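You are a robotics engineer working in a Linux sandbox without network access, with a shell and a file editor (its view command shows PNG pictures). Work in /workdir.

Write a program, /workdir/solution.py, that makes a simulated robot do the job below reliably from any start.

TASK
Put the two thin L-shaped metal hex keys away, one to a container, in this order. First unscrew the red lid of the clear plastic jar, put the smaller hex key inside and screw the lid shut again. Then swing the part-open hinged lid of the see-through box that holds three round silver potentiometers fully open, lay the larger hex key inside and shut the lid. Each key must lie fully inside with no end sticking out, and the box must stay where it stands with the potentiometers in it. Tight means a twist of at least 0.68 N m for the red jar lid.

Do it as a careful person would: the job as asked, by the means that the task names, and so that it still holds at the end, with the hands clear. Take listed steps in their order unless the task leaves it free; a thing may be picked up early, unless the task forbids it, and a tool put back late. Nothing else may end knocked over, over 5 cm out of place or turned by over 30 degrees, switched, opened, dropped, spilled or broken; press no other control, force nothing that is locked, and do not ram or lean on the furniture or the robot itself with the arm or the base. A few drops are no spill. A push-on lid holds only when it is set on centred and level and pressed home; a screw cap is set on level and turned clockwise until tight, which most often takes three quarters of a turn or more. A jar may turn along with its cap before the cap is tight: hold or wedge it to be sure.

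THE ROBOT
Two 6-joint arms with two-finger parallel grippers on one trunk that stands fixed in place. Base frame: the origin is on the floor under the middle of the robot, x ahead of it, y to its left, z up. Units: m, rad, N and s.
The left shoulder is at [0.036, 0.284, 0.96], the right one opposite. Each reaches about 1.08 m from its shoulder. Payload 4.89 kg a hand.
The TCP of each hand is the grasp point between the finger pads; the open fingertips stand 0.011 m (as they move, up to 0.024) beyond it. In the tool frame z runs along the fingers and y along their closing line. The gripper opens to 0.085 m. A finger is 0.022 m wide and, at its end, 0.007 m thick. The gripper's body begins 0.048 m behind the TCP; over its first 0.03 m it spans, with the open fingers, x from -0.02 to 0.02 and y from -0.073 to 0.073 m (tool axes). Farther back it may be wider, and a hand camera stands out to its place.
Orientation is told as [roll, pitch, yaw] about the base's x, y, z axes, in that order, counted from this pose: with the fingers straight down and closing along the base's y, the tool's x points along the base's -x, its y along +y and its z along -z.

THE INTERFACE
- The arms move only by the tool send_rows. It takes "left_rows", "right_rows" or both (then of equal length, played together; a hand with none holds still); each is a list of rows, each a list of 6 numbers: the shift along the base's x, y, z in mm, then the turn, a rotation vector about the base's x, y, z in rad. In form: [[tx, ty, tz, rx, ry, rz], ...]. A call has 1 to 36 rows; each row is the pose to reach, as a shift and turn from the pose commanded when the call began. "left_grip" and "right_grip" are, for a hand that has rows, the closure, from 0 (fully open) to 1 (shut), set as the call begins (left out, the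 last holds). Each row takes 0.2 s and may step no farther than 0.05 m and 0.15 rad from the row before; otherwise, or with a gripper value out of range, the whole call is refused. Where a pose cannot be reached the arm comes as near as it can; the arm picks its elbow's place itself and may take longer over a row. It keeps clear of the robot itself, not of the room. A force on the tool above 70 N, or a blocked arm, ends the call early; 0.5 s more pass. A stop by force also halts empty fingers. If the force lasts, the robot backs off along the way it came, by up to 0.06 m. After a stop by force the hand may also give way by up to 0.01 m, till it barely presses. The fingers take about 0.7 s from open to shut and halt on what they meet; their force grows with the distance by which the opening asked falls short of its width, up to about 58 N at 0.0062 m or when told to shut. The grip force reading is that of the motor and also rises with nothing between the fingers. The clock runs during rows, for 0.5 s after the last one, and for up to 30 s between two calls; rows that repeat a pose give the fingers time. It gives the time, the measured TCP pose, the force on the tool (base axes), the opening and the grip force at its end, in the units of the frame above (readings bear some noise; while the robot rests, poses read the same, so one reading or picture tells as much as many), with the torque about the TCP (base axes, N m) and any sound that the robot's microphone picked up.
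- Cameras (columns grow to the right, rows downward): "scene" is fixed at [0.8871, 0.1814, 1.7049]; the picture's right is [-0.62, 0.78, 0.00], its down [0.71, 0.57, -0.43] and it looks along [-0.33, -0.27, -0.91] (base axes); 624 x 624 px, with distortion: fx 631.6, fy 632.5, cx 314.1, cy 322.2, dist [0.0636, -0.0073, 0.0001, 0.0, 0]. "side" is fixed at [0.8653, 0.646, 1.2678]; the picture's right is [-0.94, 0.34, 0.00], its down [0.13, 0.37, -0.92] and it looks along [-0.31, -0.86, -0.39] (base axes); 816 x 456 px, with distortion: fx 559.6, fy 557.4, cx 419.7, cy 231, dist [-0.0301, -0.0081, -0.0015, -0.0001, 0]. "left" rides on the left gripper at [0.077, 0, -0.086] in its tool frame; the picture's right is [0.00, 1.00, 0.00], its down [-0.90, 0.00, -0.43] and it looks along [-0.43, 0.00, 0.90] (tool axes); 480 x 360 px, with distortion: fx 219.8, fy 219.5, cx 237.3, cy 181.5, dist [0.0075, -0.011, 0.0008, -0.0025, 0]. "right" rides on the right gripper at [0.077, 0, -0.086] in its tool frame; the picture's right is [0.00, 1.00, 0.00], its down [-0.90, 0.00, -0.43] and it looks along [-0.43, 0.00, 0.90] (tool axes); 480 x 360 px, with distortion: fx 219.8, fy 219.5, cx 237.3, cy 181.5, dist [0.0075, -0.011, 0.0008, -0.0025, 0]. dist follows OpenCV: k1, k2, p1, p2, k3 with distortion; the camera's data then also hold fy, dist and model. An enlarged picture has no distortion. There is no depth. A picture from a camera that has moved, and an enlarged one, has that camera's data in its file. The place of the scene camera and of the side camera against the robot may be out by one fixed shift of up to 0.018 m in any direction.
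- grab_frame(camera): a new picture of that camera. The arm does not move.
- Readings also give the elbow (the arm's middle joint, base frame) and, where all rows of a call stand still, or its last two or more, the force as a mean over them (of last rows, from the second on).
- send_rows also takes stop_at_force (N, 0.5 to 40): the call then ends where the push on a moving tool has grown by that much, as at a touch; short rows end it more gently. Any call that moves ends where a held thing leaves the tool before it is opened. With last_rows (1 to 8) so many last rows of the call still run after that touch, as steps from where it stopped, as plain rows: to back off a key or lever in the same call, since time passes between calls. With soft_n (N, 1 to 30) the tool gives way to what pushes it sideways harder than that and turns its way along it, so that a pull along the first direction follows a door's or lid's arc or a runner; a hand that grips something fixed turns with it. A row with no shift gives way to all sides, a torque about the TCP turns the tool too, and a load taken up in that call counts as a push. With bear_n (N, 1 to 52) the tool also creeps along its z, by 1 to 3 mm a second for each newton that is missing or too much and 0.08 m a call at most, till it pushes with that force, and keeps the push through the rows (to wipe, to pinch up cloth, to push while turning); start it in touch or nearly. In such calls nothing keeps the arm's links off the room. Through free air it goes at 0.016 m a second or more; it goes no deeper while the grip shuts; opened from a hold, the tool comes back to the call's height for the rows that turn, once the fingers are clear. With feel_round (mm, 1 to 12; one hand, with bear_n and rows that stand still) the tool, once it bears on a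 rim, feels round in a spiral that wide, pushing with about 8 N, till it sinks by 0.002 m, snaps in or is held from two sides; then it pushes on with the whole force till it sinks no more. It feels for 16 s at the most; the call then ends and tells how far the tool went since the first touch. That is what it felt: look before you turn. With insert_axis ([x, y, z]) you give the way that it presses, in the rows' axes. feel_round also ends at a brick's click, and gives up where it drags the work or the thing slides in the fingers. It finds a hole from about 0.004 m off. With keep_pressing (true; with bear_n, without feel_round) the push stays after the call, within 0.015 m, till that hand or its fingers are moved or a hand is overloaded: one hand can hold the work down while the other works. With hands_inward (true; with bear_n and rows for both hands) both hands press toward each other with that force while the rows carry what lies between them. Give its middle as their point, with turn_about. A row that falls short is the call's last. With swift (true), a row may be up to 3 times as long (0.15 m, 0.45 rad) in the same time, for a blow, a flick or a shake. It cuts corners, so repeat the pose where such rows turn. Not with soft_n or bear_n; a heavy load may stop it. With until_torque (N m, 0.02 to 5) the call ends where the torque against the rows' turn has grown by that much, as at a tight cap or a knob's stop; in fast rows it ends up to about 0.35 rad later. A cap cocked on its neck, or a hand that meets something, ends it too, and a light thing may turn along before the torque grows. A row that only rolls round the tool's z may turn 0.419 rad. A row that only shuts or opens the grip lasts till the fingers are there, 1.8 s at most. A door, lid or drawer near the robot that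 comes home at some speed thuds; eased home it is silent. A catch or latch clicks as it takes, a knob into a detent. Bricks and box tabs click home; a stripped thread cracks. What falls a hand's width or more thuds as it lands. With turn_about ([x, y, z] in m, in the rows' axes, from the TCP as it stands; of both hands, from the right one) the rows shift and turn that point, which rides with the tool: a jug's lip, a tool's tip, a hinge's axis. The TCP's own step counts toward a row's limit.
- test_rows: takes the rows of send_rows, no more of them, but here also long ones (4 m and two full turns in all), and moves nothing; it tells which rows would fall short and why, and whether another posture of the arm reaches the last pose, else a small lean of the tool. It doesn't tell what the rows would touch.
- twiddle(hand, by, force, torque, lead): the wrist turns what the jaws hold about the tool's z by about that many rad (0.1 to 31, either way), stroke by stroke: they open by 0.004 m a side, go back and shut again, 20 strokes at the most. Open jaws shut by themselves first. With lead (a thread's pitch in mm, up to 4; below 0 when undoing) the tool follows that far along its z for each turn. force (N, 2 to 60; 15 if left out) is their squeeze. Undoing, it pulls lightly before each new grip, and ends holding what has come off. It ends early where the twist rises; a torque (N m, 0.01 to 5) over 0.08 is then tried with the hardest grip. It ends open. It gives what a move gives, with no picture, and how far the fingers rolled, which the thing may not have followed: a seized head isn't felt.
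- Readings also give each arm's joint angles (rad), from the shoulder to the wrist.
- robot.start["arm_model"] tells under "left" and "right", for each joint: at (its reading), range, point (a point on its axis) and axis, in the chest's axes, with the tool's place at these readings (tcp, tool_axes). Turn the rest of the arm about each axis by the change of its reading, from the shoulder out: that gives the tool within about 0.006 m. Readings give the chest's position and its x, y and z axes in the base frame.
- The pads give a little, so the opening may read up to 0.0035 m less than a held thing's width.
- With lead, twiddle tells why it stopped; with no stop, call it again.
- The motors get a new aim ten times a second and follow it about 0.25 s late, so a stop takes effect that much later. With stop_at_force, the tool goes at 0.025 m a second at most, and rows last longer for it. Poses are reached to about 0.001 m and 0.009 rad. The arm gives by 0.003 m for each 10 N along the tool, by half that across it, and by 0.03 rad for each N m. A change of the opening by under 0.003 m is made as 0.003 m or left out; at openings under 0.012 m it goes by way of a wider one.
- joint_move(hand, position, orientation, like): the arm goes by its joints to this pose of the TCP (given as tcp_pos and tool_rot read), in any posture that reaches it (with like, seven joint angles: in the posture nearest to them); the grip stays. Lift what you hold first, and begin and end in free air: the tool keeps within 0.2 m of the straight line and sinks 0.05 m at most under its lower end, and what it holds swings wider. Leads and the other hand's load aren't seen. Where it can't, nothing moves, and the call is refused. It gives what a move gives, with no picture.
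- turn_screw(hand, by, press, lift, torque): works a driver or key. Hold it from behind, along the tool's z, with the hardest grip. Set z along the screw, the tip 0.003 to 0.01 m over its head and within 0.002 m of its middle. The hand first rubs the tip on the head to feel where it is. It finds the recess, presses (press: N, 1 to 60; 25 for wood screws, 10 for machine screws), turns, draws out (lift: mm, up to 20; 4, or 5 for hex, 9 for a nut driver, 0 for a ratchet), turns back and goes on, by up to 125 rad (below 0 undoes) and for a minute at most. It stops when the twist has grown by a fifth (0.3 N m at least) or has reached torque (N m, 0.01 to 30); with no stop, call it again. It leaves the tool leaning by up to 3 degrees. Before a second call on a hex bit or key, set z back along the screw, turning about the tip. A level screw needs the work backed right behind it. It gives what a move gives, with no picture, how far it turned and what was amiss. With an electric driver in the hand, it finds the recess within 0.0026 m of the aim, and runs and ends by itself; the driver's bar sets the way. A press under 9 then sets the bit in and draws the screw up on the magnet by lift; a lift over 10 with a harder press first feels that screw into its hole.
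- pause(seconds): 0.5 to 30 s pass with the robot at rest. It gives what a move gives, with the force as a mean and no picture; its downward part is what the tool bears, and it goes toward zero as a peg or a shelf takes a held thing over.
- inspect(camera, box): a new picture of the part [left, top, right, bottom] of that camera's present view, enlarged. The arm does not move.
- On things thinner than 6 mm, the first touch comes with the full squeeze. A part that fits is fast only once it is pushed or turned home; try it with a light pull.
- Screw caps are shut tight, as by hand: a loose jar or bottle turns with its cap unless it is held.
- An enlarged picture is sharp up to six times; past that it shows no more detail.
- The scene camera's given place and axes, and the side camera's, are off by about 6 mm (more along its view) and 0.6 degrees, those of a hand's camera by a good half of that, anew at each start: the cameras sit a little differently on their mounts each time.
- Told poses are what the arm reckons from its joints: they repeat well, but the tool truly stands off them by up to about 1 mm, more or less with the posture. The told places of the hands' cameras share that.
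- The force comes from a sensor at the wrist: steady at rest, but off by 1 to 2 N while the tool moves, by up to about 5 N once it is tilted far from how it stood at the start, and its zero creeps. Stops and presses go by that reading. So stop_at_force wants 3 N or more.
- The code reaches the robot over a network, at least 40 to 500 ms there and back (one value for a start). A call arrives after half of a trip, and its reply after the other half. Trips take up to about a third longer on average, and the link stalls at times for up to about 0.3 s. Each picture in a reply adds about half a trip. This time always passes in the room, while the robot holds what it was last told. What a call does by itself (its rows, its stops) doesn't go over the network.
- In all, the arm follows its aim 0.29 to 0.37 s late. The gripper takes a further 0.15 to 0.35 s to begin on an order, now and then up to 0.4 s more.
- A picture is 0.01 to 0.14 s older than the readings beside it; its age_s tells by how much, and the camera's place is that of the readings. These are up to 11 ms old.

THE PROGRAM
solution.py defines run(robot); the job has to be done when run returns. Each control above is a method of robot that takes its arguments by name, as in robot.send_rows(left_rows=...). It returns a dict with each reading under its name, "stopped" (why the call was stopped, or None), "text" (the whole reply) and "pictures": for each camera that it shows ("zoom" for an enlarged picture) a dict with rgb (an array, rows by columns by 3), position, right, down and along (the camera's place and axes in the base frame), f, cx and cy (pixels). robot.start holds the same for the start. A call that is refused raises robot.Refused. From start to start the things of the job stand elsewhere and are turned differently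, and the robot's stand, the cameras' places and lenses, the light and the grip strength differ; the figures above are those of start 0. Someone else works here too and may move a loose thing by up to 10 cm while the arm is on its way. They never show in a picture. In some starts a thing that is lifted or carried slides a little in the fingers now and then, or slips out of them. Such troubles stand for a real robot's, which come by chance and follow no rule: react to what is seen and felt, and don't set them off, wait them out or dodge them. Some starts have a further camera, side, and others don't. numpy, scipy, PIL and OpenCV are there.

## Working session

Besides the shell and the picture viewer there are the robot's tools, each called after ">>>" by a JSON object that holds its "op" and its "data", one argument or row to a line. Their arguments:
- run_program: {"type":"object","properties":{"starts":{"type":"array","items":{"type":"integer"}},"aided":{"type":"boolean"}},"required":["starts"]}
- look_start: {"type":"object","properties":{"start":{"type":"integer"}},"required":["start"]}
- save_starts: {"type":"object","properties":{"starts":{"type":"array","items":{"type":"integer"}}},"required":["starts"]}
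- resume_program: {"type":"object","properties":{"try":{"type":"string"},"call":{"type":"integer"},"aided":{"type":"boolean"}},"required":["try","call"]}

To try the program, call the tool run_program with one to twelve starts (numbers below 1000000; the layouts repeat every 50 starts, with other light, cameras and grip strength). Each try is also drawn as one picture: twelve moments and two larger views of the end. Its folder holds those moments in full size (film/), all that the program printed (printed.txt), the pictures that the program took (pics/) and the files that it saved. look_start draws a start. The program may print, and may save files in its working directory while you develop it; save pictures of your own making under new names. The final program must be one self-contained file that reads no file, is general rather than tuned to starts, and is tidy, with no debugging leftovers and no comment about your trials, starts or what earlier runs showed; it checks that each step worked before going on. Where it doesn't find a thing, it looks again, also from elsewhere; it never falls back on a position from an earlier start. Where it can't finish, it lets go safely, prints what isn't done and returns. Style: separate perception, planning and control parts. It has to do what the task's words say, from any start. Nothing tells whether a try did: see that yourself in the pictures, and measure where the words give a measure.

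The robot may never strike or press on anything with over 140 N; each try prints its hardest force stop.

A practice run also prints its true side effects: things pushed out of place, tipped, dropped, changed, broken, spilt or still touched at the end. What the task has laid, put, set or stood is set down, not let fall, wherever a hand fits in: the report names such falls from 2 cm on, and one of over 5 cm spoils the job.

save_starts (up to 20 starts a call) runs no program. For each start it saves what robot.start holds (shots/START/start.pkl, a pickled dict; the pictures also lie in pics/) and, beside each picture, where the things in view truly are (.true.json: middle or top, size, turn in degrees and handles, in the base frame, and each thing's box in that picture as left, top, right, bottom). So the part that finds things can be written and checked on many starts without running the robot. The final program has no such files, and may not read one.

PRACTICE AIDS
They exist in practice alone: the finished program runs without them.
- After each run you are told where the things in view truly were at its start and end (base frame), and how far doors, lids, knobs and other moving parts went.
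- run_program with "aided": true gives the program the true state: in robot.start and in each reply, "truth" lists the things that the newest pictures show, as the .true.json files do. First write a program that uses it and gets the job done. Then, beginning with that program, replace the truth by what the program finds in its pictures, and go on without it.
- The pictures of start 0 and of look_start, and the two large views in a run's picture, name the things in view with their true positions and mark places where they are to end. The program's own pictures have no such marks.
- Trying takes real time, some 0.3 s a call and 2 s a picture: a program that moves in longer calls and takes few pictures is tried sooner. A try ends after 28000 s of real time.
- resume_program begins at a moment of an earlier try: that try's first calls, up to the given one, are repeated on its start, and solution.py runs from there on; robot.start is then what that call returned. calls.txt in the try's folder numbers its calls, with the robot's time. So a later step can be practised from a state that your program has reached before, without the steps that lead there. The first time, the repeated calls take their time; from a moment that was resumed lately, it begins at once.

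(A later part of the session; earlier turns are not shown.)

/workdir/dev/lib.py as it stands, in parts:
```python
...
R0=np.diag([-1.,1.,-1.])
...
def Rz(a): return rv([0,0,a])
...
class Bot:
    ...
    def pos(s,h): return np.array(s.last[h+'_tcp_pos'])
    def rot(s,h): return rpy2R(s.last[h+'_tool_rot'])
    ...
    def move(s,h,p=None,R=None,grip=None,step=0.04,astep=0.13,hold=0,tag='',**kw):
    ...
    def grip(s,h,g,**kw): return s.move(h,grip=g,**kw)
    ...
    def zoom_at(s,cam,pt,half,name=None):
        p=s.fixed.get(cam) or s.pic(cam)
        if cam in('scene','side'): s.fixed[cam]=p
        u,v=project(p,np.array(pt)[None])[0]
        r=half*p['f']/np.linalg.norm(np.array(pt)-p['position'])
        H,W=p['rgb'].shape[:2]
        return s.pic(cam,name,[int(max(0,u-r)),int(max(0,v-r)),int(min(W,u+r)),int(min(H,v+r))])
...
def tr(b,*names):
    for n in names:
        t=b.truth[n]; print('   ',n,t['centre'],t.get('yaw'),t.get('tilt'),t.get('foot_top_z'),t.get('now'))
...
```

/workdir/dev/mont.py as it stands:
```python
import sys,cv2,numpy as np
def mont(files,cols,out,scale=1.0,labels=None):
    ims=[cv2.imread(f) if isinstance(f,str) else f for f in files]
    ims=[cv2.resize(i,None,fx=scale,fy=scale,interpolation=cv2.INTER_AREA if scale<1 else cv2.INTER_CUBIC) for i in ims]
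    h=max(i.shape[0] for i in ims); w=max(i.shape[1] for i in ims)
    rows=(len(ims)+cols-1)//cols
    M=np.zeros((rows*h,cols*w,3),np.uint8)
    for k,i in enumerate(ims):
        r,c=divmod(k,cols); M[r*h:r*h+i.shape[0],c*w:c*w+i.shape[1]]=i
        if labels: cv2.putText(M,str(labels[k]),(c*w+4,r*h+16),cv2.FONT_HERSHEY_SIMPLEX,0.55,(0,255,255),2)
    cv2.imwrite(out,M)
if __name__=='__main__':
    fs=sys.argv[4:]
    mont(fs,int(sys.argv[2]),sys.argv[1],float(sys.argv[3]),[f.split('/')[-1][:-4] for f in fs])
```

>>> {"op": "run_program", "data": {
  "starts": [0],
  "aided": true
}}

```text
start 0: the program ran to its end; ended at 81 s after 61 calls; force stops 0; side effects: none; picture: runs/009_start0/film.png
truly, at the start (base frame, m): plastic jar middle [0.82, -0.17, 0.903], turned -90.0 degrees; small hex key middle [0.792, -0.084, 0.862], turned 159.0 degrees; clear box lid middle [0.831, 0.03, 0.922], turned to 49.7 degrees (shut 0.0, open 120.0); large hex key middle [0.741, 0.186, 0.862], turned -84.0 degrees; clear parts box middle [0.82, 0.03, 0.878], turned -90.0 degrees; red jar lid middle [0.82, -0.17, 0.94], turned -90.0 degrees; tape hook middle [0.743, 0.352, 0.872], slid to -0.0 (shut 0.0, open 0.045); small tape measure middle [0.765, 0.384, 0.873], turned -90.0 degrees; vice jaw middle [0.621, 0.42, 0.812], slid to -0.0 (shut 0.0, open 0.1); potentiometer shaft middle [0.823, 0.062, 0.887], turned to -0.0 degrees (shut 0.0, open 300.0); volume potentiometer middle [0.82, 0.062, 0.873], turned -90.0 degrees; potentiometer shaft middle [0.823, 0.031, 0.887], turned to 0.0 degrees (shut 0.0, open 300.0); potentiometer shaft middle [0.823, 0.0, 0.887], turned to -0.0 degrees (shut 0.0, open 300.0)
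truly, at the end (base frame, m): plastic jar middle [0.82, -0.17, 0.903], turned -90.0 degrees; small hex key middle [0.792, -0.084, 0.862], turned 159.0 degrees; clear box lid middle [0.868, 0.03, 0.925], turned to 120.0 degrees (shut 0.0, open 120.0); large hex key middle [0.741, 0.186, 0.862], turned -84.0 degrees; clear parts box middle [0.82, 0.03, 0.878], turned -90.0 degrees; potentiometer shaft middle [0.823, 0.031, 0.887], turned to 0.0 degrees (shut 0.0, open 300.0); potentiometer shaft middle [0.823, 0.0, 0.887], turned to -0.0 degrees (shut 0.0, open 300.0); potentiometer shaft middle [0.823, 0.062, 0.887], turned to 0.0 degrees (shut 0.0, open 300.0); volume potentiometer middle [0.82, 0.03, 0.873], turned -82.0 degrees; volume potentiometer middle [0.82, -0.001, 0.873], turned -74.0 degrees; volume potentiometer middle [0.82, 0.062, 0.873], turned -90.0 degrees; red jar lid middle [0.82, -0.17, 0.94], turned -90.0 degrees; tester switch middle [0.939, 0.096, 0.88], turned to -12.0 degrees (shut -12.0, open 12.0); router switch middle [0.986, -0.08, 0.989], turned to -12.0 degrees (shut -12.0, open 12.0); white spare pickup middle [0.995, 0.015, 0.87], turned -3.0 degrees; cream spare pickup middle [0.995, 0.055, 0.87], turned 2.0 degrees
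truly, parts that move: clear box lid turns from 0 (shut) to 120 (open) degrees: 49.7 at the start, 49.7 to 120 on the way, 120 at the end; tape hook slides from 0 (shut) to 45 (open) mm: -0 at the start, -0 to -0 on the way, -0 at the end; vice jaw slides from 0 (shut) to 100 (open) mm: -0 at the start, -0 to -0 on the way, -0 at the end; potentiometer shaft turns from 0 (shut) to 300 (open) degrees: -0 at the start, -0 to -0 on the way, 0 at the end; potentiometer shaft turns from 0 (shut) to 300 (open) degrees: 0 at the start, 0 to 0 on the way, 0 at the end; potentiometer shaft turns from 0 (shut) to 300 (open) degrees: -0 at the start, -0 to -0 on the way, -0 at the end; tester switch turns from -12 (shut) to 12 (open) degrees: -12 at the start, -12 to -12 on the way, -12 at the end; router switch turns from -12 (shut) to 12 (open) degrees: -12 at the start, -12 to -12 on the way, -12 at the end
   clear parts box [0.82, 0.03, 0.878] -90.0 0 [0.86, 0.896] None
[]
[62.4]  left p=[0.7796 0.0308 0.9282] rpy=[ 0.  -8.6  0. ] F=[-0.5, -1.0, 0.0] T=[0.15, -0.07, 0.05] w=0.0 gf=46.4 q=[0.346 0.782 1.07  1.991 1.621 0.344] stop=None
    clear box lid [0.868, 0.03, 0.925] None None None 120.0
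    clear parts box [0.82, 0.03, 0.878] -90.0 0 [0.86, 0.896] None
[]
[63.8]  left p=[0.7798 0.0306 0.9273] rpy=[ 0.  -8.6  0. ] F=[-0.5, -0.9, -0.2] T=[0.13, -0.07, 0.03] w=0.0 gf=45.9 q=[0.346 0.782 1.07  1.993 1.621 0.344] stop=None
    clear box lid [0.868, 0.03, 0.925] None None None 120.0
    clear parts box [0.82, 0.03, 0.878] -90.0 0 [0.86, 0.896] None
[]
[65.2]  left p=[0.7798 0.0306 0.9262] rpy=[ 0.  -8.6  0. ] F=[-0.3, -0.9, -0.2] T=[0.14, -0.06, 0.05] w=0.0 gf=46.3 q=[0.346 0.784 1.072 1.997 1.621 0.344] stop=None
    clear box lid [0.868, 0.03, 0.925] None None None 120.0
    clear parts box [0.82, 0.03, 0.878] -90.0 0 [0.86, 0.896] None
[]
[66.6]  left p=[0.7798 0.0307 0.925 ] rpy=[ 0.  -8.6  0. ] F=[-0.4, -0.7, 0.0] T=[0.1, -0.05, 0.04] w=0.0 gf=46.7 q=[0.346 0.784 1.073 1.998 1.621 0.344] stop=None
    clear box lid [0.868, 0.03, 0.925] None None None 120.0
    clear parts box [0.82, 0.03, 0.878] -90.0 0 [0.86, 0.896] None
[]
[68.0]  left p=[0.7799 0.0305 0.9239] rpy=[ 0.  -8.6  0. ] F=[-0.3, -0.4, 0.0] T=[0.08, -0.05, 0.04] w=0.0 gf=46.0 q=[0.346 0.785 1.075 2.    1.621 0.344] stop=None
    clear box lid [0.868, 0.03, 0.925] None None None 120.0
    clear parts box [0.82, 0.03, 0.878] -90.0 0 [0.86, 0.896] None
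[]
[69.2]  left p=[0.7796 0.0306 0.9647] rpy=[ 0.  -8.6  0. ] F=[-0.5, -0.8, -0.1] T=[0.12, -0.04, 0.04] w=0.0 gf=46.4 q=[0.346 0.757 1.016 1.915 1.621 0.344] stop=None
    clear box lid [0.868, 0.03, 0.925] None None None 120.0
    clear parts box [0.82, 0.03, 0.878] -90.0 0 [0.86, 0.896] None
[70.8]  left p=[0.6977 0.0907 1.0697] rpy=[-0.2  1.   0.1] F=[0.1, -0.6, 0.4] T=[0.13, 0.04, -0.02] w=0.0 gf=46.7 q=[0.286 0.534 1.068 1.587 1.564 0.288] stop=None
[72.5]  left p=[0.768  0.0304 1.0295] rpy=[0.  1.2 0.1] F=[-0.4, -0.3, 0.6] T=[0.04, -0.07, 0.02] w=0.0 gf=46.3 q=[0.333 0.817 0.696 1.494 1.564 0.335] stop=None
[76.4]  left p=[0.8076 0.0805 1.0302] rpy=[ -0.3 -13.8 -89.8] F=[-0.4, 1.2, 0.6] T=[-0.12, -0.06, 0.01] w=0.0 gf=46.6 q=[ 0.192  0.773  0.806  1.621  1.333 -1.372] stop=None
[80.7]  left p=[0.7378 0.0308 1.0294] rpy=[0.  1.  0.2] F=[-0.3, -0.3, 0.2] T=[0.07, -0.02, 0.02] w=0.0 gf=46.8 q=[0.347 0.726 0.857 1.566 1.566 0.351] stop=None
```

```bash
cd /workdir/runs/009_start0; sed 's/ T=\[[^]]*\]//; s/None None None//' printed.txt | grep -v 'parts box .0.82, 0.03, 0.878. -90.0 0' | head -52 | cut -c1-200;  python3 ../../dev/mont.py ../../dev/m1.png 4 0.9 s_50.png a_50.png b_50.png d_50.png s_120.png a_120.png b_120.png d_120.png
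```

```text
[2.0]  left p=[0.5227 0.2033 1.1626] rpy=[0.  0.  0.2] F=[0.0, -0.1, -0.1] w=0.0 gf=46.1 q=[0.173 0.003 1.517 1.52  1.571 0.175] stop=None
[4.2]  left p=[0.7196 0.0903 1.0682] rpy=[0.1 0.1 0.1] F=[-0.3, -0.1, 0.3] w=0.0 gf=46.2 q=[0.281 0.583 1.    1.58  1.571 0.283] stop=None
[7.0]  left p=[0.7899 0.0305 1.0286] rpy=[0.  0.  0.2] F=[-0.4, -0.2, -0.2] w=0.0 gf=46.8 q=[0.328 0.874 0.597 1.473 1.571 0.33 ] stop=None
[11.7]  left p=[0.8301 0.0797 1.028 ] rpy=[  0.  -15.1 -89.8] F=[-1.0, 1.3, 0.7] w=0.0 gf=46.7 q=[ 0.182  0.836  0.705  1.59   1.311 -1.379] stop=None
[16.1]  left p=[0.7597 0.0298 1.0276] rpy=[-0.1  0.2  0.2] F=[-0.4, -0.5, 0.0] w=0.0 gf=46.0 q=[0.34  0.778 0.775 1.55  1.567 0.342] stop=None
[18.3]  left p=[0.7317 0.03   0.9906] rpy=[ -0.2 -50.2   0. ] F=[-2.6, -2.3, -2.2] w=0.0 gf=47.0 q=[0.457 0.579 1.662 3.063 1.915 0.305] stop=None
[19.5]  left p=[0.7539 0.0301 0.9437] rpy=[  0. -50.   0.] F=[-2.6, -2.8, -2.3] w=0.0 gf=46.7 q=[0.443 0.682 1.625 3.131 1.906 0.297] stop=None
[21.1]  left p=[0.7841 0.0299 0.9341] rpy=[  0.  -49.9  -0.1] F=[-2.9, -2.2, -2.0] w=0.0 gf=46.6 q=[0.424 0.742 1.543 3.11  1.89  0.281] stop=None
    clear box lid [0.831, 0.03, 0.922]  49.7
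[22.9] 60 left p=[0.8007 0.0301 0.9484] rpy=[  0. -50.   0.] F=[-3.4, -2.6, -2.5] w=0.0 gf=46.4 q=[0.414 0.747 1.487 3.063 1.883 0.274] stop=None
    clear box lid [0.836, 0.03, 0.926]  60.6
[24.9] 90 left p=[0.8269 0.0305 0.9559] rpy=[  0.  -49.9   0. ] F=[-3.2, -2.6, -2.2] w=0.0 gf=46.5 q=[0.398 0.778 1.403 3.012 1.871 0.264] stop=None
    clear box lid [0.853, 0.03, 0.929]  91.5
[26.5] 110 left p=[0.8446 0.03   0.9529] rpy=[  0.  -49.9  -0.1] F=[-2.9, -2.4, -2.2] w=0.0 gf=46.3 q=[0.387 0.813 1.346 2.991 1.864 0.257] stop=None
    clear box lid [0.863, 0.03, 0.927]  111.6
[27.5] 115 left p=[0.8487 0.0297 0.9509] rpy=[  0. -50.   0.] F=[-2.8, -2.5, -2.0] w=0.0 gf=47.1 q=[0.386 0.824 1.332 2.99  1.862 0.255] stop=None
    clear box lid [0.866, 0.03, 0.926]  116.9
[28.5] 118 left p=[0.851  0.0304 0.9501] rpy=[  0. -50.   0.] F=[-2.8, -2.7, -2.4] w=0.0 gf=46.4 q=[0.384 0.829 1.325 2.988 1.862 0.255] stop=None
    clear box lid [0.867, 0.03, 0.925]  119.4
[29.5] 121 left p=[0.8537 0.0299 0.9489] rpy=[  0. -50.   0.] F=[-3.1, -2.5, -2.2] w=0.0 gf=48.2 q=[0.384 0.834 1.316 2.986 1.861 0.253] stop=None
    clear box lid [0.869, 0.03, 0.924]  120.0
    clear parts box [0.821, 0.03, 0.879] -90.0 2 [0.86, 0.898] None
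[30.6] 124 left p=[0.8561 0.0299 0.9472] rpy=[  0. -50.   0.] F=[-3.1, -2.4, -2.0] w=0.0 gf=47.8 q=[0.382 0.841 1.307 2.985 1.861 0.253] stop=None
    clear box lid [0.872, 0.03, 0.924]  120.0
    clear parts box [0.821, 0.03, 0.88] -90.0 4 [0.86, 0.9] None
[31.5] 127 left p=[0.8581 0.0303 0.945 ] rpy=[  0. -50.   0.] F=[-3.3, -2.7, -2.0] w=0.0 gf=48.1 q=[0.38  0.848 1.302 2.986 1.859 0.251] stop=None
    clear box lid [0.874, 0.03, 0.923]  120.0
    clear parts box [0.822, 0.03, 0.881] -90.0 6 [0.86, 0.902] None
[33.7]  left p=[0.8159 0.0295 0.9952] rpy=[  0. -50.   0.] F=[-2.7, -2.5, -2.6] w=0.0 gf=46.6 q=[0.405 0.709 1.414 2.953 1.876 0.269] stop=None
    clear box lid [0.868, 0.03, 0.925]  120.0
[36.1]  left p=[0.7199 0.0903 1.0682] rpy=[-0.1 -0.2  0.1] F=[-0.2, 0.0, 0.6] w=0.0 gf=46.9 q=[0.281 0.579 1.005 1.588 1.571 0.283] stop=None
[37.8]  left p=[0.7897 0.0296 1.0277] rpy=[0.2 0.  0.1] F=[-0.2, -0.6, 0.7] w=0.0 gf=46.3 q=[0.33  0.878 0.597 1.471 1.574 0.332] stop=None
[41.7]  left p=[0.8301 0.0798 1.0282] rpy=[ -0.2 -15.  -89.7] F=[-1.2, 1.1, 0.5] w=0.0 gf=46.2 q=[ 0.182  0.84   0.695  1.581  1.312 -1.379] stop=None
[45.8]  left p=[0.76   0.0299 1.0281] rpy=[-0.1  0.1  0.1] F=[-0.1, -0.2, 0.3] w=0.0 gf=46.6 q=[0.34  0.777 0.777 1.552 1.567 0.34 ] stop=None
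[47.6]  left p=[0.8827 0.0304 1.0145] rpy=[-0.1 -8.7  0. ] F=[-0.5, -0.7, -0.4] w=0.0 gf=46.7 q=[0.307 1.211 0.023 1.379 1.614 0.304] stop=None
[49.6]  left p=[0.8823 0.0301 0.9652] rpy=[ 0.  -8.6  0. ] F=[-0.9, -0.6, -0.1] w=0.0 gf=47.1 q=[0.307 1.096 0.384 1.623 1.616 0.304] stop=None
    clear box lid [0.879, 0.03, 0.921]  120.0
    clear parts box [0.824, 0.03, 0.883] -90.0 11 [0.86, 0.907] None
[50.9] 115 left p=[0.8667 0.0305 0.9741] rpy=[ 0.  -8.6  0.1] F=[-0.4, -0.6, -0.6] w=0.0 gf=46.4 q=[0.312 1.019 0.508 1.672 1.616 0.309] stop=None
    clear box lid [0.868, 0.03, 0.925]  120.0
[52.1] 100 left p=[0.8494 0.0307 0.9788] rpy=[ 0.  -8.6  0.1] F=[0.0, -0.7, -0.5] w=0.0 gf=46.2 q=[0.318 0.953 0.625 1.719 1.618 0.316] stop=None
    clear box lid [0.868, 0.03, 0.925]  120.0
[53.7] 80 left p=[0.8263 0.0306 0.9795] rpy=[ 0.  -8.6  0.1] F=[-0.4, -0.3, -0.7] w=0.0 gf=46.7 q=[0.326 0.876 0.764 1.784 1.618 0.325] stop=None
    clear box lid [0.868, 0.03, 0.925]  120.0
[55.7] 50 left p=[0.7998 0.0306 0.9677] rpy=[-0.1 -8.6  0. ] F=[-0.3, -0.6, -0.1] w=0.0 gf=46.7 q=[0.339 0.806 0.923 1.871 1.62  0.335] stop=None
    clear box lid [0.868, 0.03, 0.925]  120.0
[57.6] 20 left p=[0.7827 0.0305 0.9434] rpy=[ 0.  -8.6  0. ] F=[-0.5, -0.4, -0.3] w=0.0 gf=47.3 q=[0.346 0.777 1.035 1.955 1.621 0.342] stop=None
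    clear box lid [0.868, 0.03, 0.925]  120.0
[58.6] 10 left p=[0.7803 0.03   0.9343] rpy=[ 0.  -8.6  0. ] F=[-0.3, -0.8, -0.1] w=0.0 gf=46.7 q=[0.347 0.78  1.056 1.977 1.621 0.344] stop=None
    clear box lid [0.868, 0.03, 0.925]  120.0
[59.6] 6 left p=[0.7798 0.0306 0.9303] rpy=[ 0.  -8.6  0. ] F=[-0.4, -0.7, -0.2] w=0.0 gf=46.4 q=[0.346 0.78  1.066 1.988 1.621 0.344] stop=None
    clear box lid [0.868, 0.03, 0.925]  120.0
```

View /workdir/dev/m1.png

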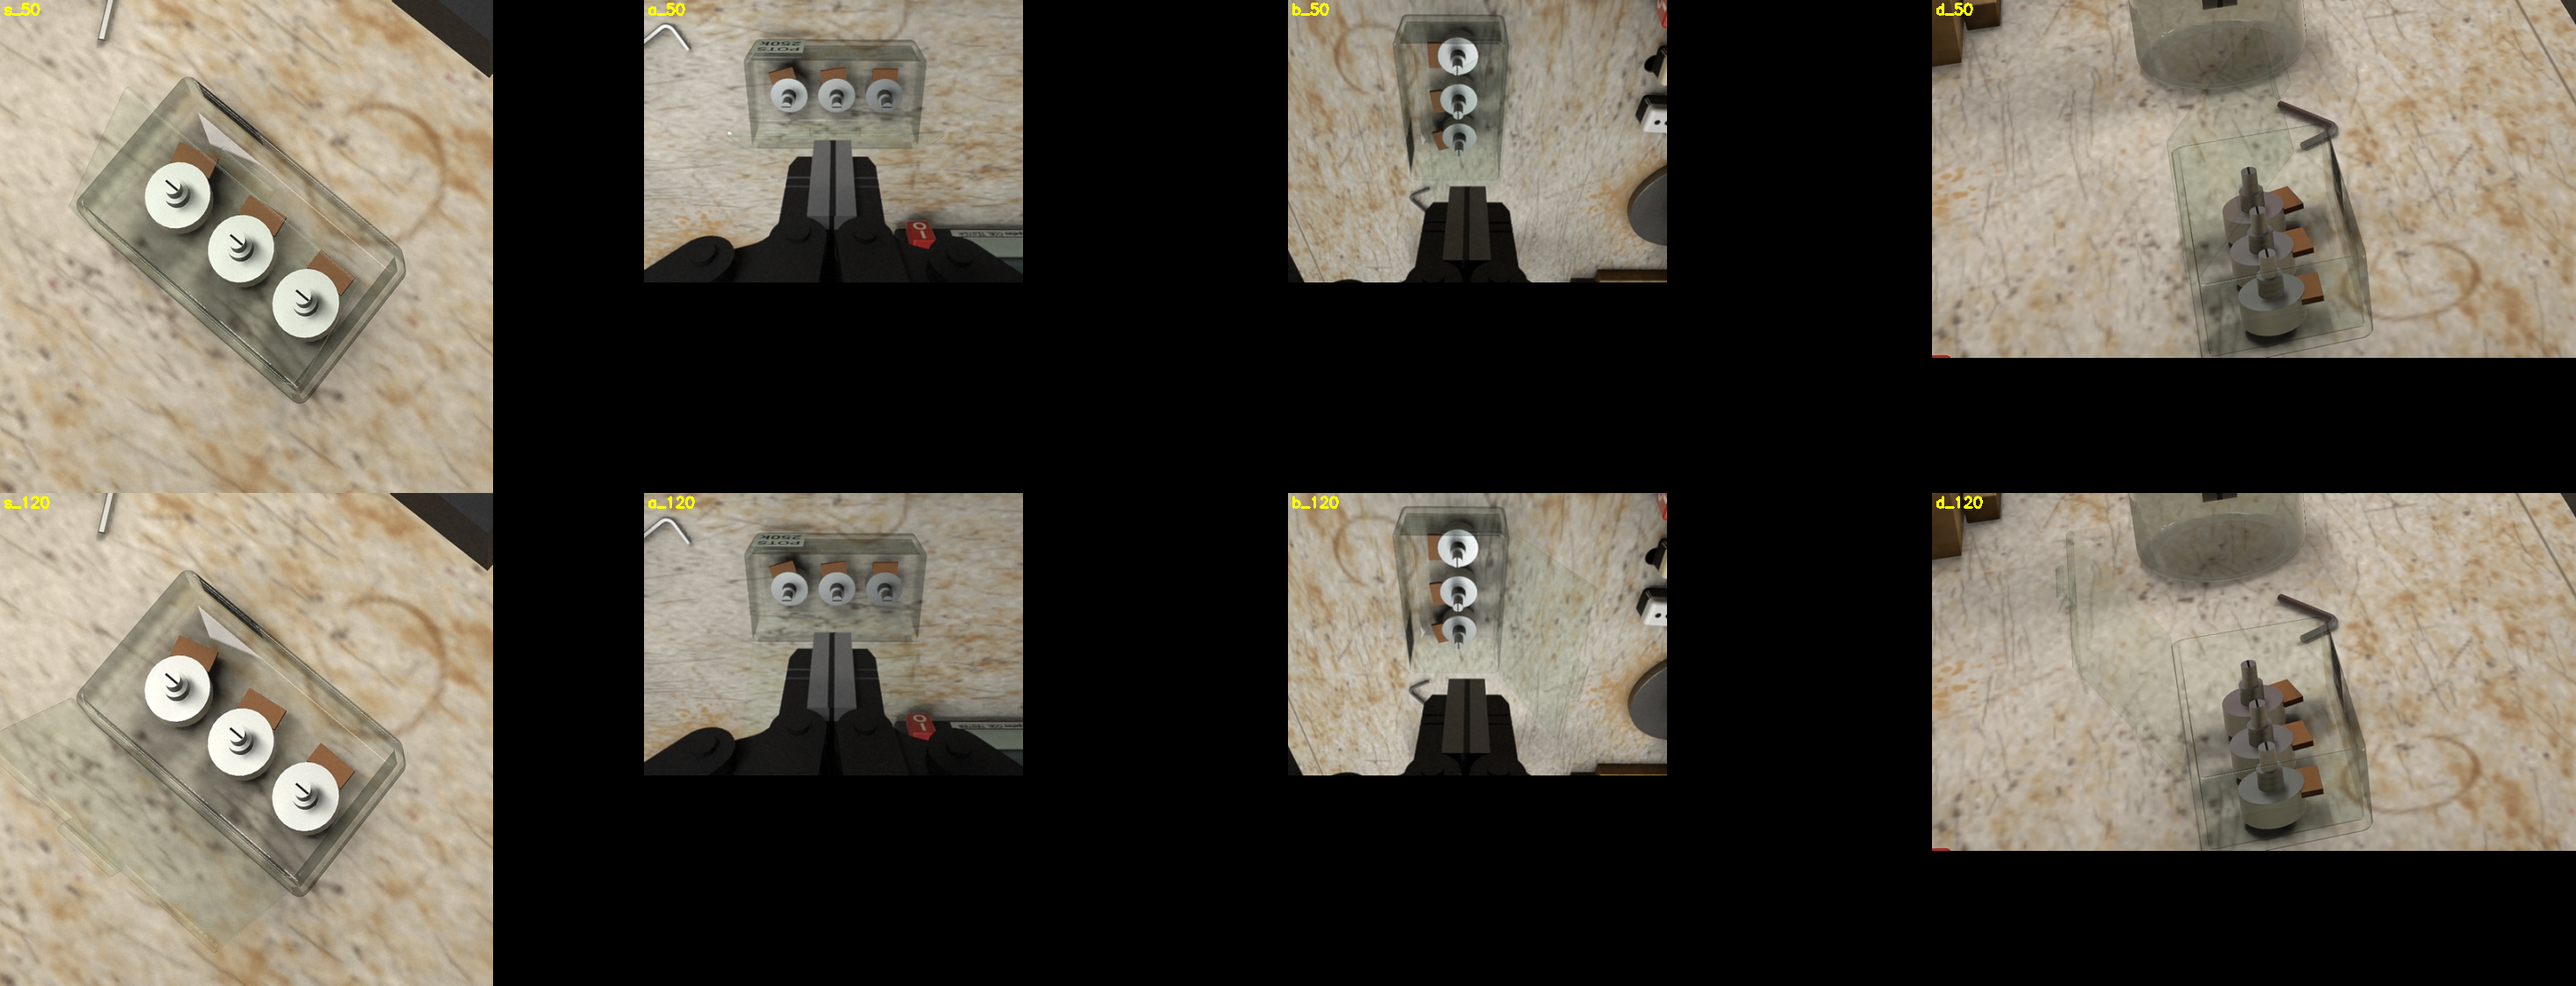

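```bash
cd /workdir; grep -n . runs/008_start0/calls.txt | sed -n 20,30p; cat > dev/e6.py <<'E'
def run(robot):
    b=Bot(robot)
    print(robot.start.keys())
    h='right'
    jar=np.array([0.82,-0.172,0.86])
    b.grip('left',0.0)
    b.move('left',b.pos('left')-b.rot('left')[:,2]*0.08)
    b.move('left',b.pos('left')+[-0.15,0.15,0.1])
    b.move(h,[0.78,-0.30,1.0],R0)
    b.move(h,[0.78,-0.30,0.89],R0)
    b.move(h,[0.78,-0.30,0.86],step=0.005,stop_at_force=3)
    tr(b,'red jar lid')
    b.grip(h,0)
    b.move(h,[0.78,-0.30,1.02],R0)
    # small key: corner (0.779,-0.0765) tip (0.7995,-0.1055) in picture
    tip=np.array([0.792+0.0078,-0.084-0.0218,0.86])+[0.001,0,0]; cor=np.array([0.792-0.0135,-0.084+0.008,0.86])+[0.001,0,0]
    d=(tip-cor)/np.linalg.norm(tip-cor); az=math.atan2(d[1],d[0]); print(az)
    R=Rz(az)@R0
    g=cor+d*0.02
    b.move(h,g+[0,0,0.13],R,grip=0.75)
    b.move(h,g+[0,0,0.06],R)
    b.zoom_at(h,g,0.04,'k0')
    b.move(h,g+[0,0,0.031],R)
    b.move(h,g+[0,0,0.015],R,step=0.002,stop_at_force=3)
    b.move(h,b.cmd[h][0]+[0,0,0.0005])
    b.zoom_at(h,g,0.04,'k1')
    b.grip(h,1.0); tr(b,'small hex key')
    b.zoom_at(h,g,0.04,'k2')
    b.move(h,g+[0,0,0.13],R); tr(b,'small hex key')
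    b.zoom_at(h,b.pos(h)+R[:,2]*0.022,0.04,'k3')
    b.zoom_at('side',b.pos(h)+R[:,2]*0.022,0.04,'k4')
    b.move(h,jar+[0,0,0.13],R)
    b.move(h,jar+[0,0,0.05],R,step=0.005,stop_at_force=4); tr(b,'small hex key','plastic jar')
    b.move(h,b.cmd[h][0]+[0,0,0.006]); tr(b,'small hex key','plastic jar')
    b.zoom_at('side',jar+[0,0,0.06],0.07,'k5')
    o=b.grip(h,0.87); print(o['text'][-300:]); tr(b,'small hex key','plastic jar')
    b.move(h,jar+[0,0,0.14],R)
    b.move(h,jar+[0.05,0,0.16],R0,grip=0)
    b.zoom_at(h,jar+[0,0,0.04],0.05,'k6')
    b.zoom_at('scene',jar+[0,0,0.04],0.06,'k7')
    tr(b,'small hex key','plastic jar')
    b.move(h,jar+[-0.2,-0.1,0.26],R0,grip=0)
    b.zoom_at('scene',jar+[0,0,0.04],0.06,'k7')
E
cat dev/lib.py dev/e6.py > solution.py
```

```text
20:20 47.5 s send_rows
21:21 50.9 s send_rows
22:22 52.3 s send_rows
23:23 54.2 s send_rows
24:24 54.3 s grab_frame
25:25 54.5 s inspect
26:26 54.8 s grab_frame
27:27 55.0 s grab_frame
28:28 57.3 s send_rows
29:29 58.9 s send_rows
30:30 61.1 s send_rows
```

>>> {"op": "resume_program", "data": {
  "try": "008_start0",
  "call": 23,
  "aided": true
}}

```text
start 0: the program ran to its end; ended at 95 s after 38 calls; force stops 0; side effects: none; picture: runs/010_start0/film.png
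truly, at the start (base frame, m): plastic jar middle [0.82, -0.17, 0.903], turned -90.0 degrees; small hex key middle [0.792, -0.084, 0.862], turned 159.0 degrees; clear box lid middle [0.831, 0.03, 0.922], turned to 49.7 degrees (shut 0.0, open 120.0); large hex key middle [0.741, 0.186, 0.862], turned -84.0 degrees; clear parts box middle [0.82, 0.03, 0.878], turned -90.0 degrees; red jar lid middle [0.82, -0.17, 0.94], turned -90.0 degrees; tape hook middle [0.743, 0.352, 0.872], slid to -0.0 (shut 0.0, open 0.045); small tape measure middle [0.765, 0.384, 0.873], turned -90.0 degrees; vice jaw middle [0.621, 0.42, 0.812], slid to -0.0 (shut 0.0, open 0.1); potentiometer shaft middle [0.823, 0.062, 0.887], turned to -0.0 degrees (shut 0.0, open 300.0); volume potentiometer middle [0.82, 0.062, 0.873], turned -90.0 degrees; potentiometer shaft middle [0.823, 0.031, 0.887], turned to 0.0 degrees (shut 0.0, open 300.0); potentiometer shaft middle [0.823, 0.0, 0.887], turned to -0.0 degrees (shut 0.0, open 300.0)
truly, at the end (base frame, m): plastic jar middle [0.82, -0.172, 0.903], turned -91.0 degrees; small hex key middle [0.822, -0.164, 0.866], turned 160.0 degrees; clear box lid middle [0.831, 0.03, 0.922], turned to 49.7 degrees (shut 0.0, open 120.0); large hex key middle [0.741, 0.186, 0.862], turned -84.0 degrees; clear parts box middle [0.82, 0.03, 0.878], turned -90.0 degrees; potentiometer shaft middle [0.823, 0.031, 0.887], turned to 0.0 degrees (shut 0.0, open 300.0); potentiometer shaft middle [0.823, 0.0, 0.887], turned to -0.0 degrees (shut 0.0, open 300.0); potentiometer shaft middle [0.823, 0.062, 0.887], turned to -0.0 degrees (shut 0.0, open 300.0); volume potentiometer middle [0.82, 0.03, 0.873], turned -82.0 degrees; volume potentiometer middle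 [0.82, -0.001, 0.873], turned -74.0 degrees; volume potentiometer middle [0.82, 0.062, 0.873], turned -90.0 degrees; red jar lid middle [0.783, -0.3, 0.869], turned 178.0 degrees; tester switch middle [0.939, 0.096, 0.88], turned to -12.0 degrees (shut -12.0, open 12.0); tape hook middle [0.743, 0.352, 0.872], slid to -0.0 (shut 0.0, open 0.045); router switch middle [0.986, -0.08, 0.989], turned to -12.0 degrees (shut -12.0, open 12.0); white spare pickup middle [0.995, 0.015, 0.87], turned -3.0 degrees
truly, parts that move: clear box lid turns from 0 (shut) to 120 (open) degrees: 49.7 at the start, 49.7 to 49.7 on the way, 49.7 at the end; tape hook slides from 0 (shut) to 45 (open) mm: -0 at the start, -0 to -0 on the way, -0 at the end; vice jaw slides from 0 (shut) to 100 (open) mm: -0 at the start, -0 to -0 on the way, -0 at the end; potentiometer shaft turns from 0 (shut) to 300 (open) degrees: -0 at the start, -0 to -0 on the way, -0 at the end; potentiometer shaft turns from 0 (shut) to 300 (open) degrees: 0 at the start, 0 to 0 on the way, 0 at the end; potentiometer shaft turns from 0 (shut) to 300 (open) degrees: -0 at the start, -0 to -0 on the way, -0 at the end; beige wood slides from 0 (shut) to 12 (open) mm: 0 at the start, 0 to 0 on the way, 0 at the end; router switch turns from -12 (shut) to 12 (open) degrees: -12 at the start, -12 to -12 on the way, -12 at the end
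hex key [0.793, -0.084, 0.862] 159.0 0 [0.86, 0.864] None
[78.8]  right p=[ 0.7911 -0.0927  0.9894] rpy=[  0.   -0.1 -54.5] F=[0.8, 0.1, -1.1] T=[-0.01, 0.11, 0.01] w=0.0035 gf=53.1 q=[0.253 0.78  0.869 1.649 1.573 1.204] stop=None
    small hex key [0.793, -0.085, 0.967] 159.0 0 [0.965, 0.969] None
[81.2]  right p=[ 0.82   -0.1726  0.9892] rpy=[  0.   -0.1 -54.5] F=[0.7, 0.6, -0.7] T=[-0.13, 0.11, 0.03] w=0.0035 gf=53.4 q=[0.147 0.775 0.88  1.655 1.573 1.098] stop=None
[84.8]  right p=[ 0.82   -0.1724  0.9252] rpy=[  0.   -0.1 -54.5] F=[0.4, 0.4, 0.4] T=[-0.09, 0.08, 0.03] w=0.0035 gf=53.0 q=[0.147 0.803 0.993 1.798 1.573 1.098] stop=stopped in row 15 (right hand): the force on the tool changed by as much as was asked; the commanded pose now lies on the row's line, as far along as the tool got
    small hex key [0.822, -0.164, 0.903] 159.0 0 [0.901, 0.905] None
    plastic jar [0.82, -0.172, 0.903] -91.0 0 [0.86, 0.946] None
[85.8]  right p=[ 0.8199 -0.1726  0.9317] rpy=[  0.   -0.1 -54.5] F=[0.5, 1.4, -0.6] T=[-0.2, 0.09, -0.01] w=0.0035 gf=53.6 q=[0.147 0.799 0.984 1.785 1.573 1.098] stop=None
    small hex key [0.822, -0.164, 0.909] 159.0 0 [0.907, 0.911] None
    plastic jar [0.82, -0.172, 0.903] -91.0 0 [0.86, 0.946] None
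[87.5]  right p=[ 0.8199 -0.1725  0.9315] rpy=[  0.   -0.1 -54.5] F=[0.4, 1.2, -0.5] T=[-0.17, 0.07, -0.01] w=0.0109 gf=0.0 q=[0.147 0.799 0.984 1.785 1.573 1.098] stop=None
9
right_grasp_force: 0.0
right_joint angles: [0.147, 0.799, 0.0, 0.984, 1.785, 1.573, 1.098]
right_elbow: [0.3599, -0.3678, 1.256]
right joints allow a turn about the tool's z of: [1.92, -4.014]
chest position: [0.0001, -0.0001, 0.9599]
chest axes: [[1.0, 0.0, 0.0], [0.0, 1.0, 0.0], [0.0, 0.0, 1.0]]
    small hex key [0.822, -0.164, 0.866] 160.0 0 [0.864, 0.868] None
    plastic jar [0.82, -0.172, 0.903] -91.0 0 [0.86, 0.946] None
[88.7]  right p=[ 0.8198 -0.1725  1.0001] rpy=[  0.1   0.3 -54.5] F=[1.1, 1.6, -0.1] T=[-0.25, 0.16, 0.0] w=0.0109 gf=0.0 q=[0.145 0.771 0.857 1.628 1.566 1.096] stop=None
[91.1]  right p=[ 0.8701 -0.1723  1.0202] rpy=[ 0.3  0.2 -0.1] F=[0.4, -0.3, -0.6] T=[0.01, 0.06, 0.03] w=0.085 gf=0.0 q=[0.136 0.969 0.445 1.41  1.566 0.138] stop=None
    small hex key [0.822, -0.164, 0.866] 160.0 0 [0.864, 0.868] None
    plastic jar [0.82, -0.172, 0.903] -91.0 0 [0.86, 0.946] None
[94.6]  right p=[ 0.6196 -0.2719  1.1202] rpy=[ 0.3  0.1 -0.2] F=[0.6, 0.7, 0.3] T=[-0.12, 0.09, 0.02] w=0.085 gf=0.0 q=[0.023 0.169 1.443 1.611 1.566 0.026] stop=None
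```

```bash
cd /workdir/runs/010_start0; sed 's/ T=\[[^]]*\]//; s/ q=\[[^]]*\]//' printed.txt | head -20 | cut -c1-200;  python3 ../../dev/mont.py ../../dev/m1.png 3 0.85 k0.png k1.png k3.png k4.png k5.png k6.png k7.png
```

```text
dict_keys(['stopped', 'text', 't', 'left_tcp_pos', 'left_tool_rot', 'left_force', 'left_ft_torque', 'left_width', 'left_grasp_force', 'left_joint angles', 'left_elbow', 'right_tcp_pos', 'right_tool_ro
[55.5]  left p=[ 0.8165 -0.168   0.8993] rpy=[ -0.2  75.1 149.9] F=[-5.2, 0.0, -1.8] w=0.085 gf=0.0 stop=None
[56.8]  left p=[ 0.7497 -0.1296  0.9196] rpy=[ -0.1  75.1 149.9] F=[-5.3, -0.4, -1.7] w=0.085 gf=0.2 stop=None
[58.8]  left p=[0.5998 0.0192 1.0191] rpy=[ -0.1  75.1 149.9] F=[-5.8, 0.1, -1.8] w=0.085 gf=0.2 stop=None
[60.4]  right p=[ 0.7801 -0.2996  1.0004] rpy=[0.4 0.2 0.1] F=[0.5, 0.3, -0.4] w=0.0729 gf=56.9 stop=None
[61.8]  right p=[ 0.7806 -0.2999  0.89  ] rpy=[0.4 0.2 0.1] F=[1.1, -0.1, -0.2] w=0.0729 gf=56.8 stop=None
[63.5]  right p=[ 0.7805 -0.3002  0.8779] rpy=[0.3 0.2 0.1] F=[0.8, 0.1, 0.9] w=0.0729 gf=57.0 stop=stopped in row 5 (right hand): the force on the tool changed by as much as was asked; the commanded 
    red jar lid [0.783, -0.3, 0.869] 178.0 1 [0.86, 0.879] None
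[65.2]  right p=[ 0.7805 -0.3002  0.8779] rpy=[0.4 0.2 0.1] F=[1.1, -0.2, -0.2] w=0.085 gf=0.1 stop=None
[66.7]  right p=[ 0.78   -0.3     1.0199] rpy=[-0.4 -0.1 -0.4] F=[0.4, 0.4, -0.3] w=0.085 gf=0.0 stop=None
-0.9502294812543389
[69.1]  right p=[ 0.7905 -0.0915  0.9893] rpy=[ -0.3  -0.1 -54.6] F=[0.3, 0.7, -0.7] w=0.0215 gf=0.2 stop=None
[70.3]  right p=[ 0.7905 -0.0919  0.92  ] rpy=[ -0.3   0.  -54.5] F=[0.7, 0.3, -0.2] w=0.0215 gf=0.0 stop=None
[71.8]  right p=[ 0.7907 -0.0919  0.8906] rpy=[ -0.3   0.  -54.5] F=[1.5, 1.5, -0.6] w=0.0215 gf=0.0 stop=None
[73.8]  right p=[ 0.7908 -0.0916  0.8842] rpy=[ -0.2   0.  -54.5] F=[0.8, 0.4, -0.4] w=0.0215 gf=0.1 stop=stopped in row 6 (right hand): the force on the tool changed by as much as was asked; the comm
[74.8]  right p=[ 0.7908 -0.0916  0.8842] rpy=[ -0.2   0.  -54.5] F=[0.5, 0.6, -0.5] w=0.0215 gf=0.0 stop=None
[76.9]  right p=[ 0.7908 -0.0916  0.8843] rpy=[ -0.2   0.  -54.5] F=[0.7, 0.5, -0.5] w=0.0035 gf=53.0 stop=None
    small hex key [0.793, -0.084, 0.862] 159.0 0 [0.86, 0.864] None
[78.8]  right p=[ 0.7911 -0.0927  0.9894] rpy=[  0.   -0.1 -54.5] F=[0.8, 0.1, -1.1] w=0.0035 gf=53.1 stop=None
    small hex key [0.793, -0.085, 0.967] 159.0 0 [0.965, 0.969] None
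```

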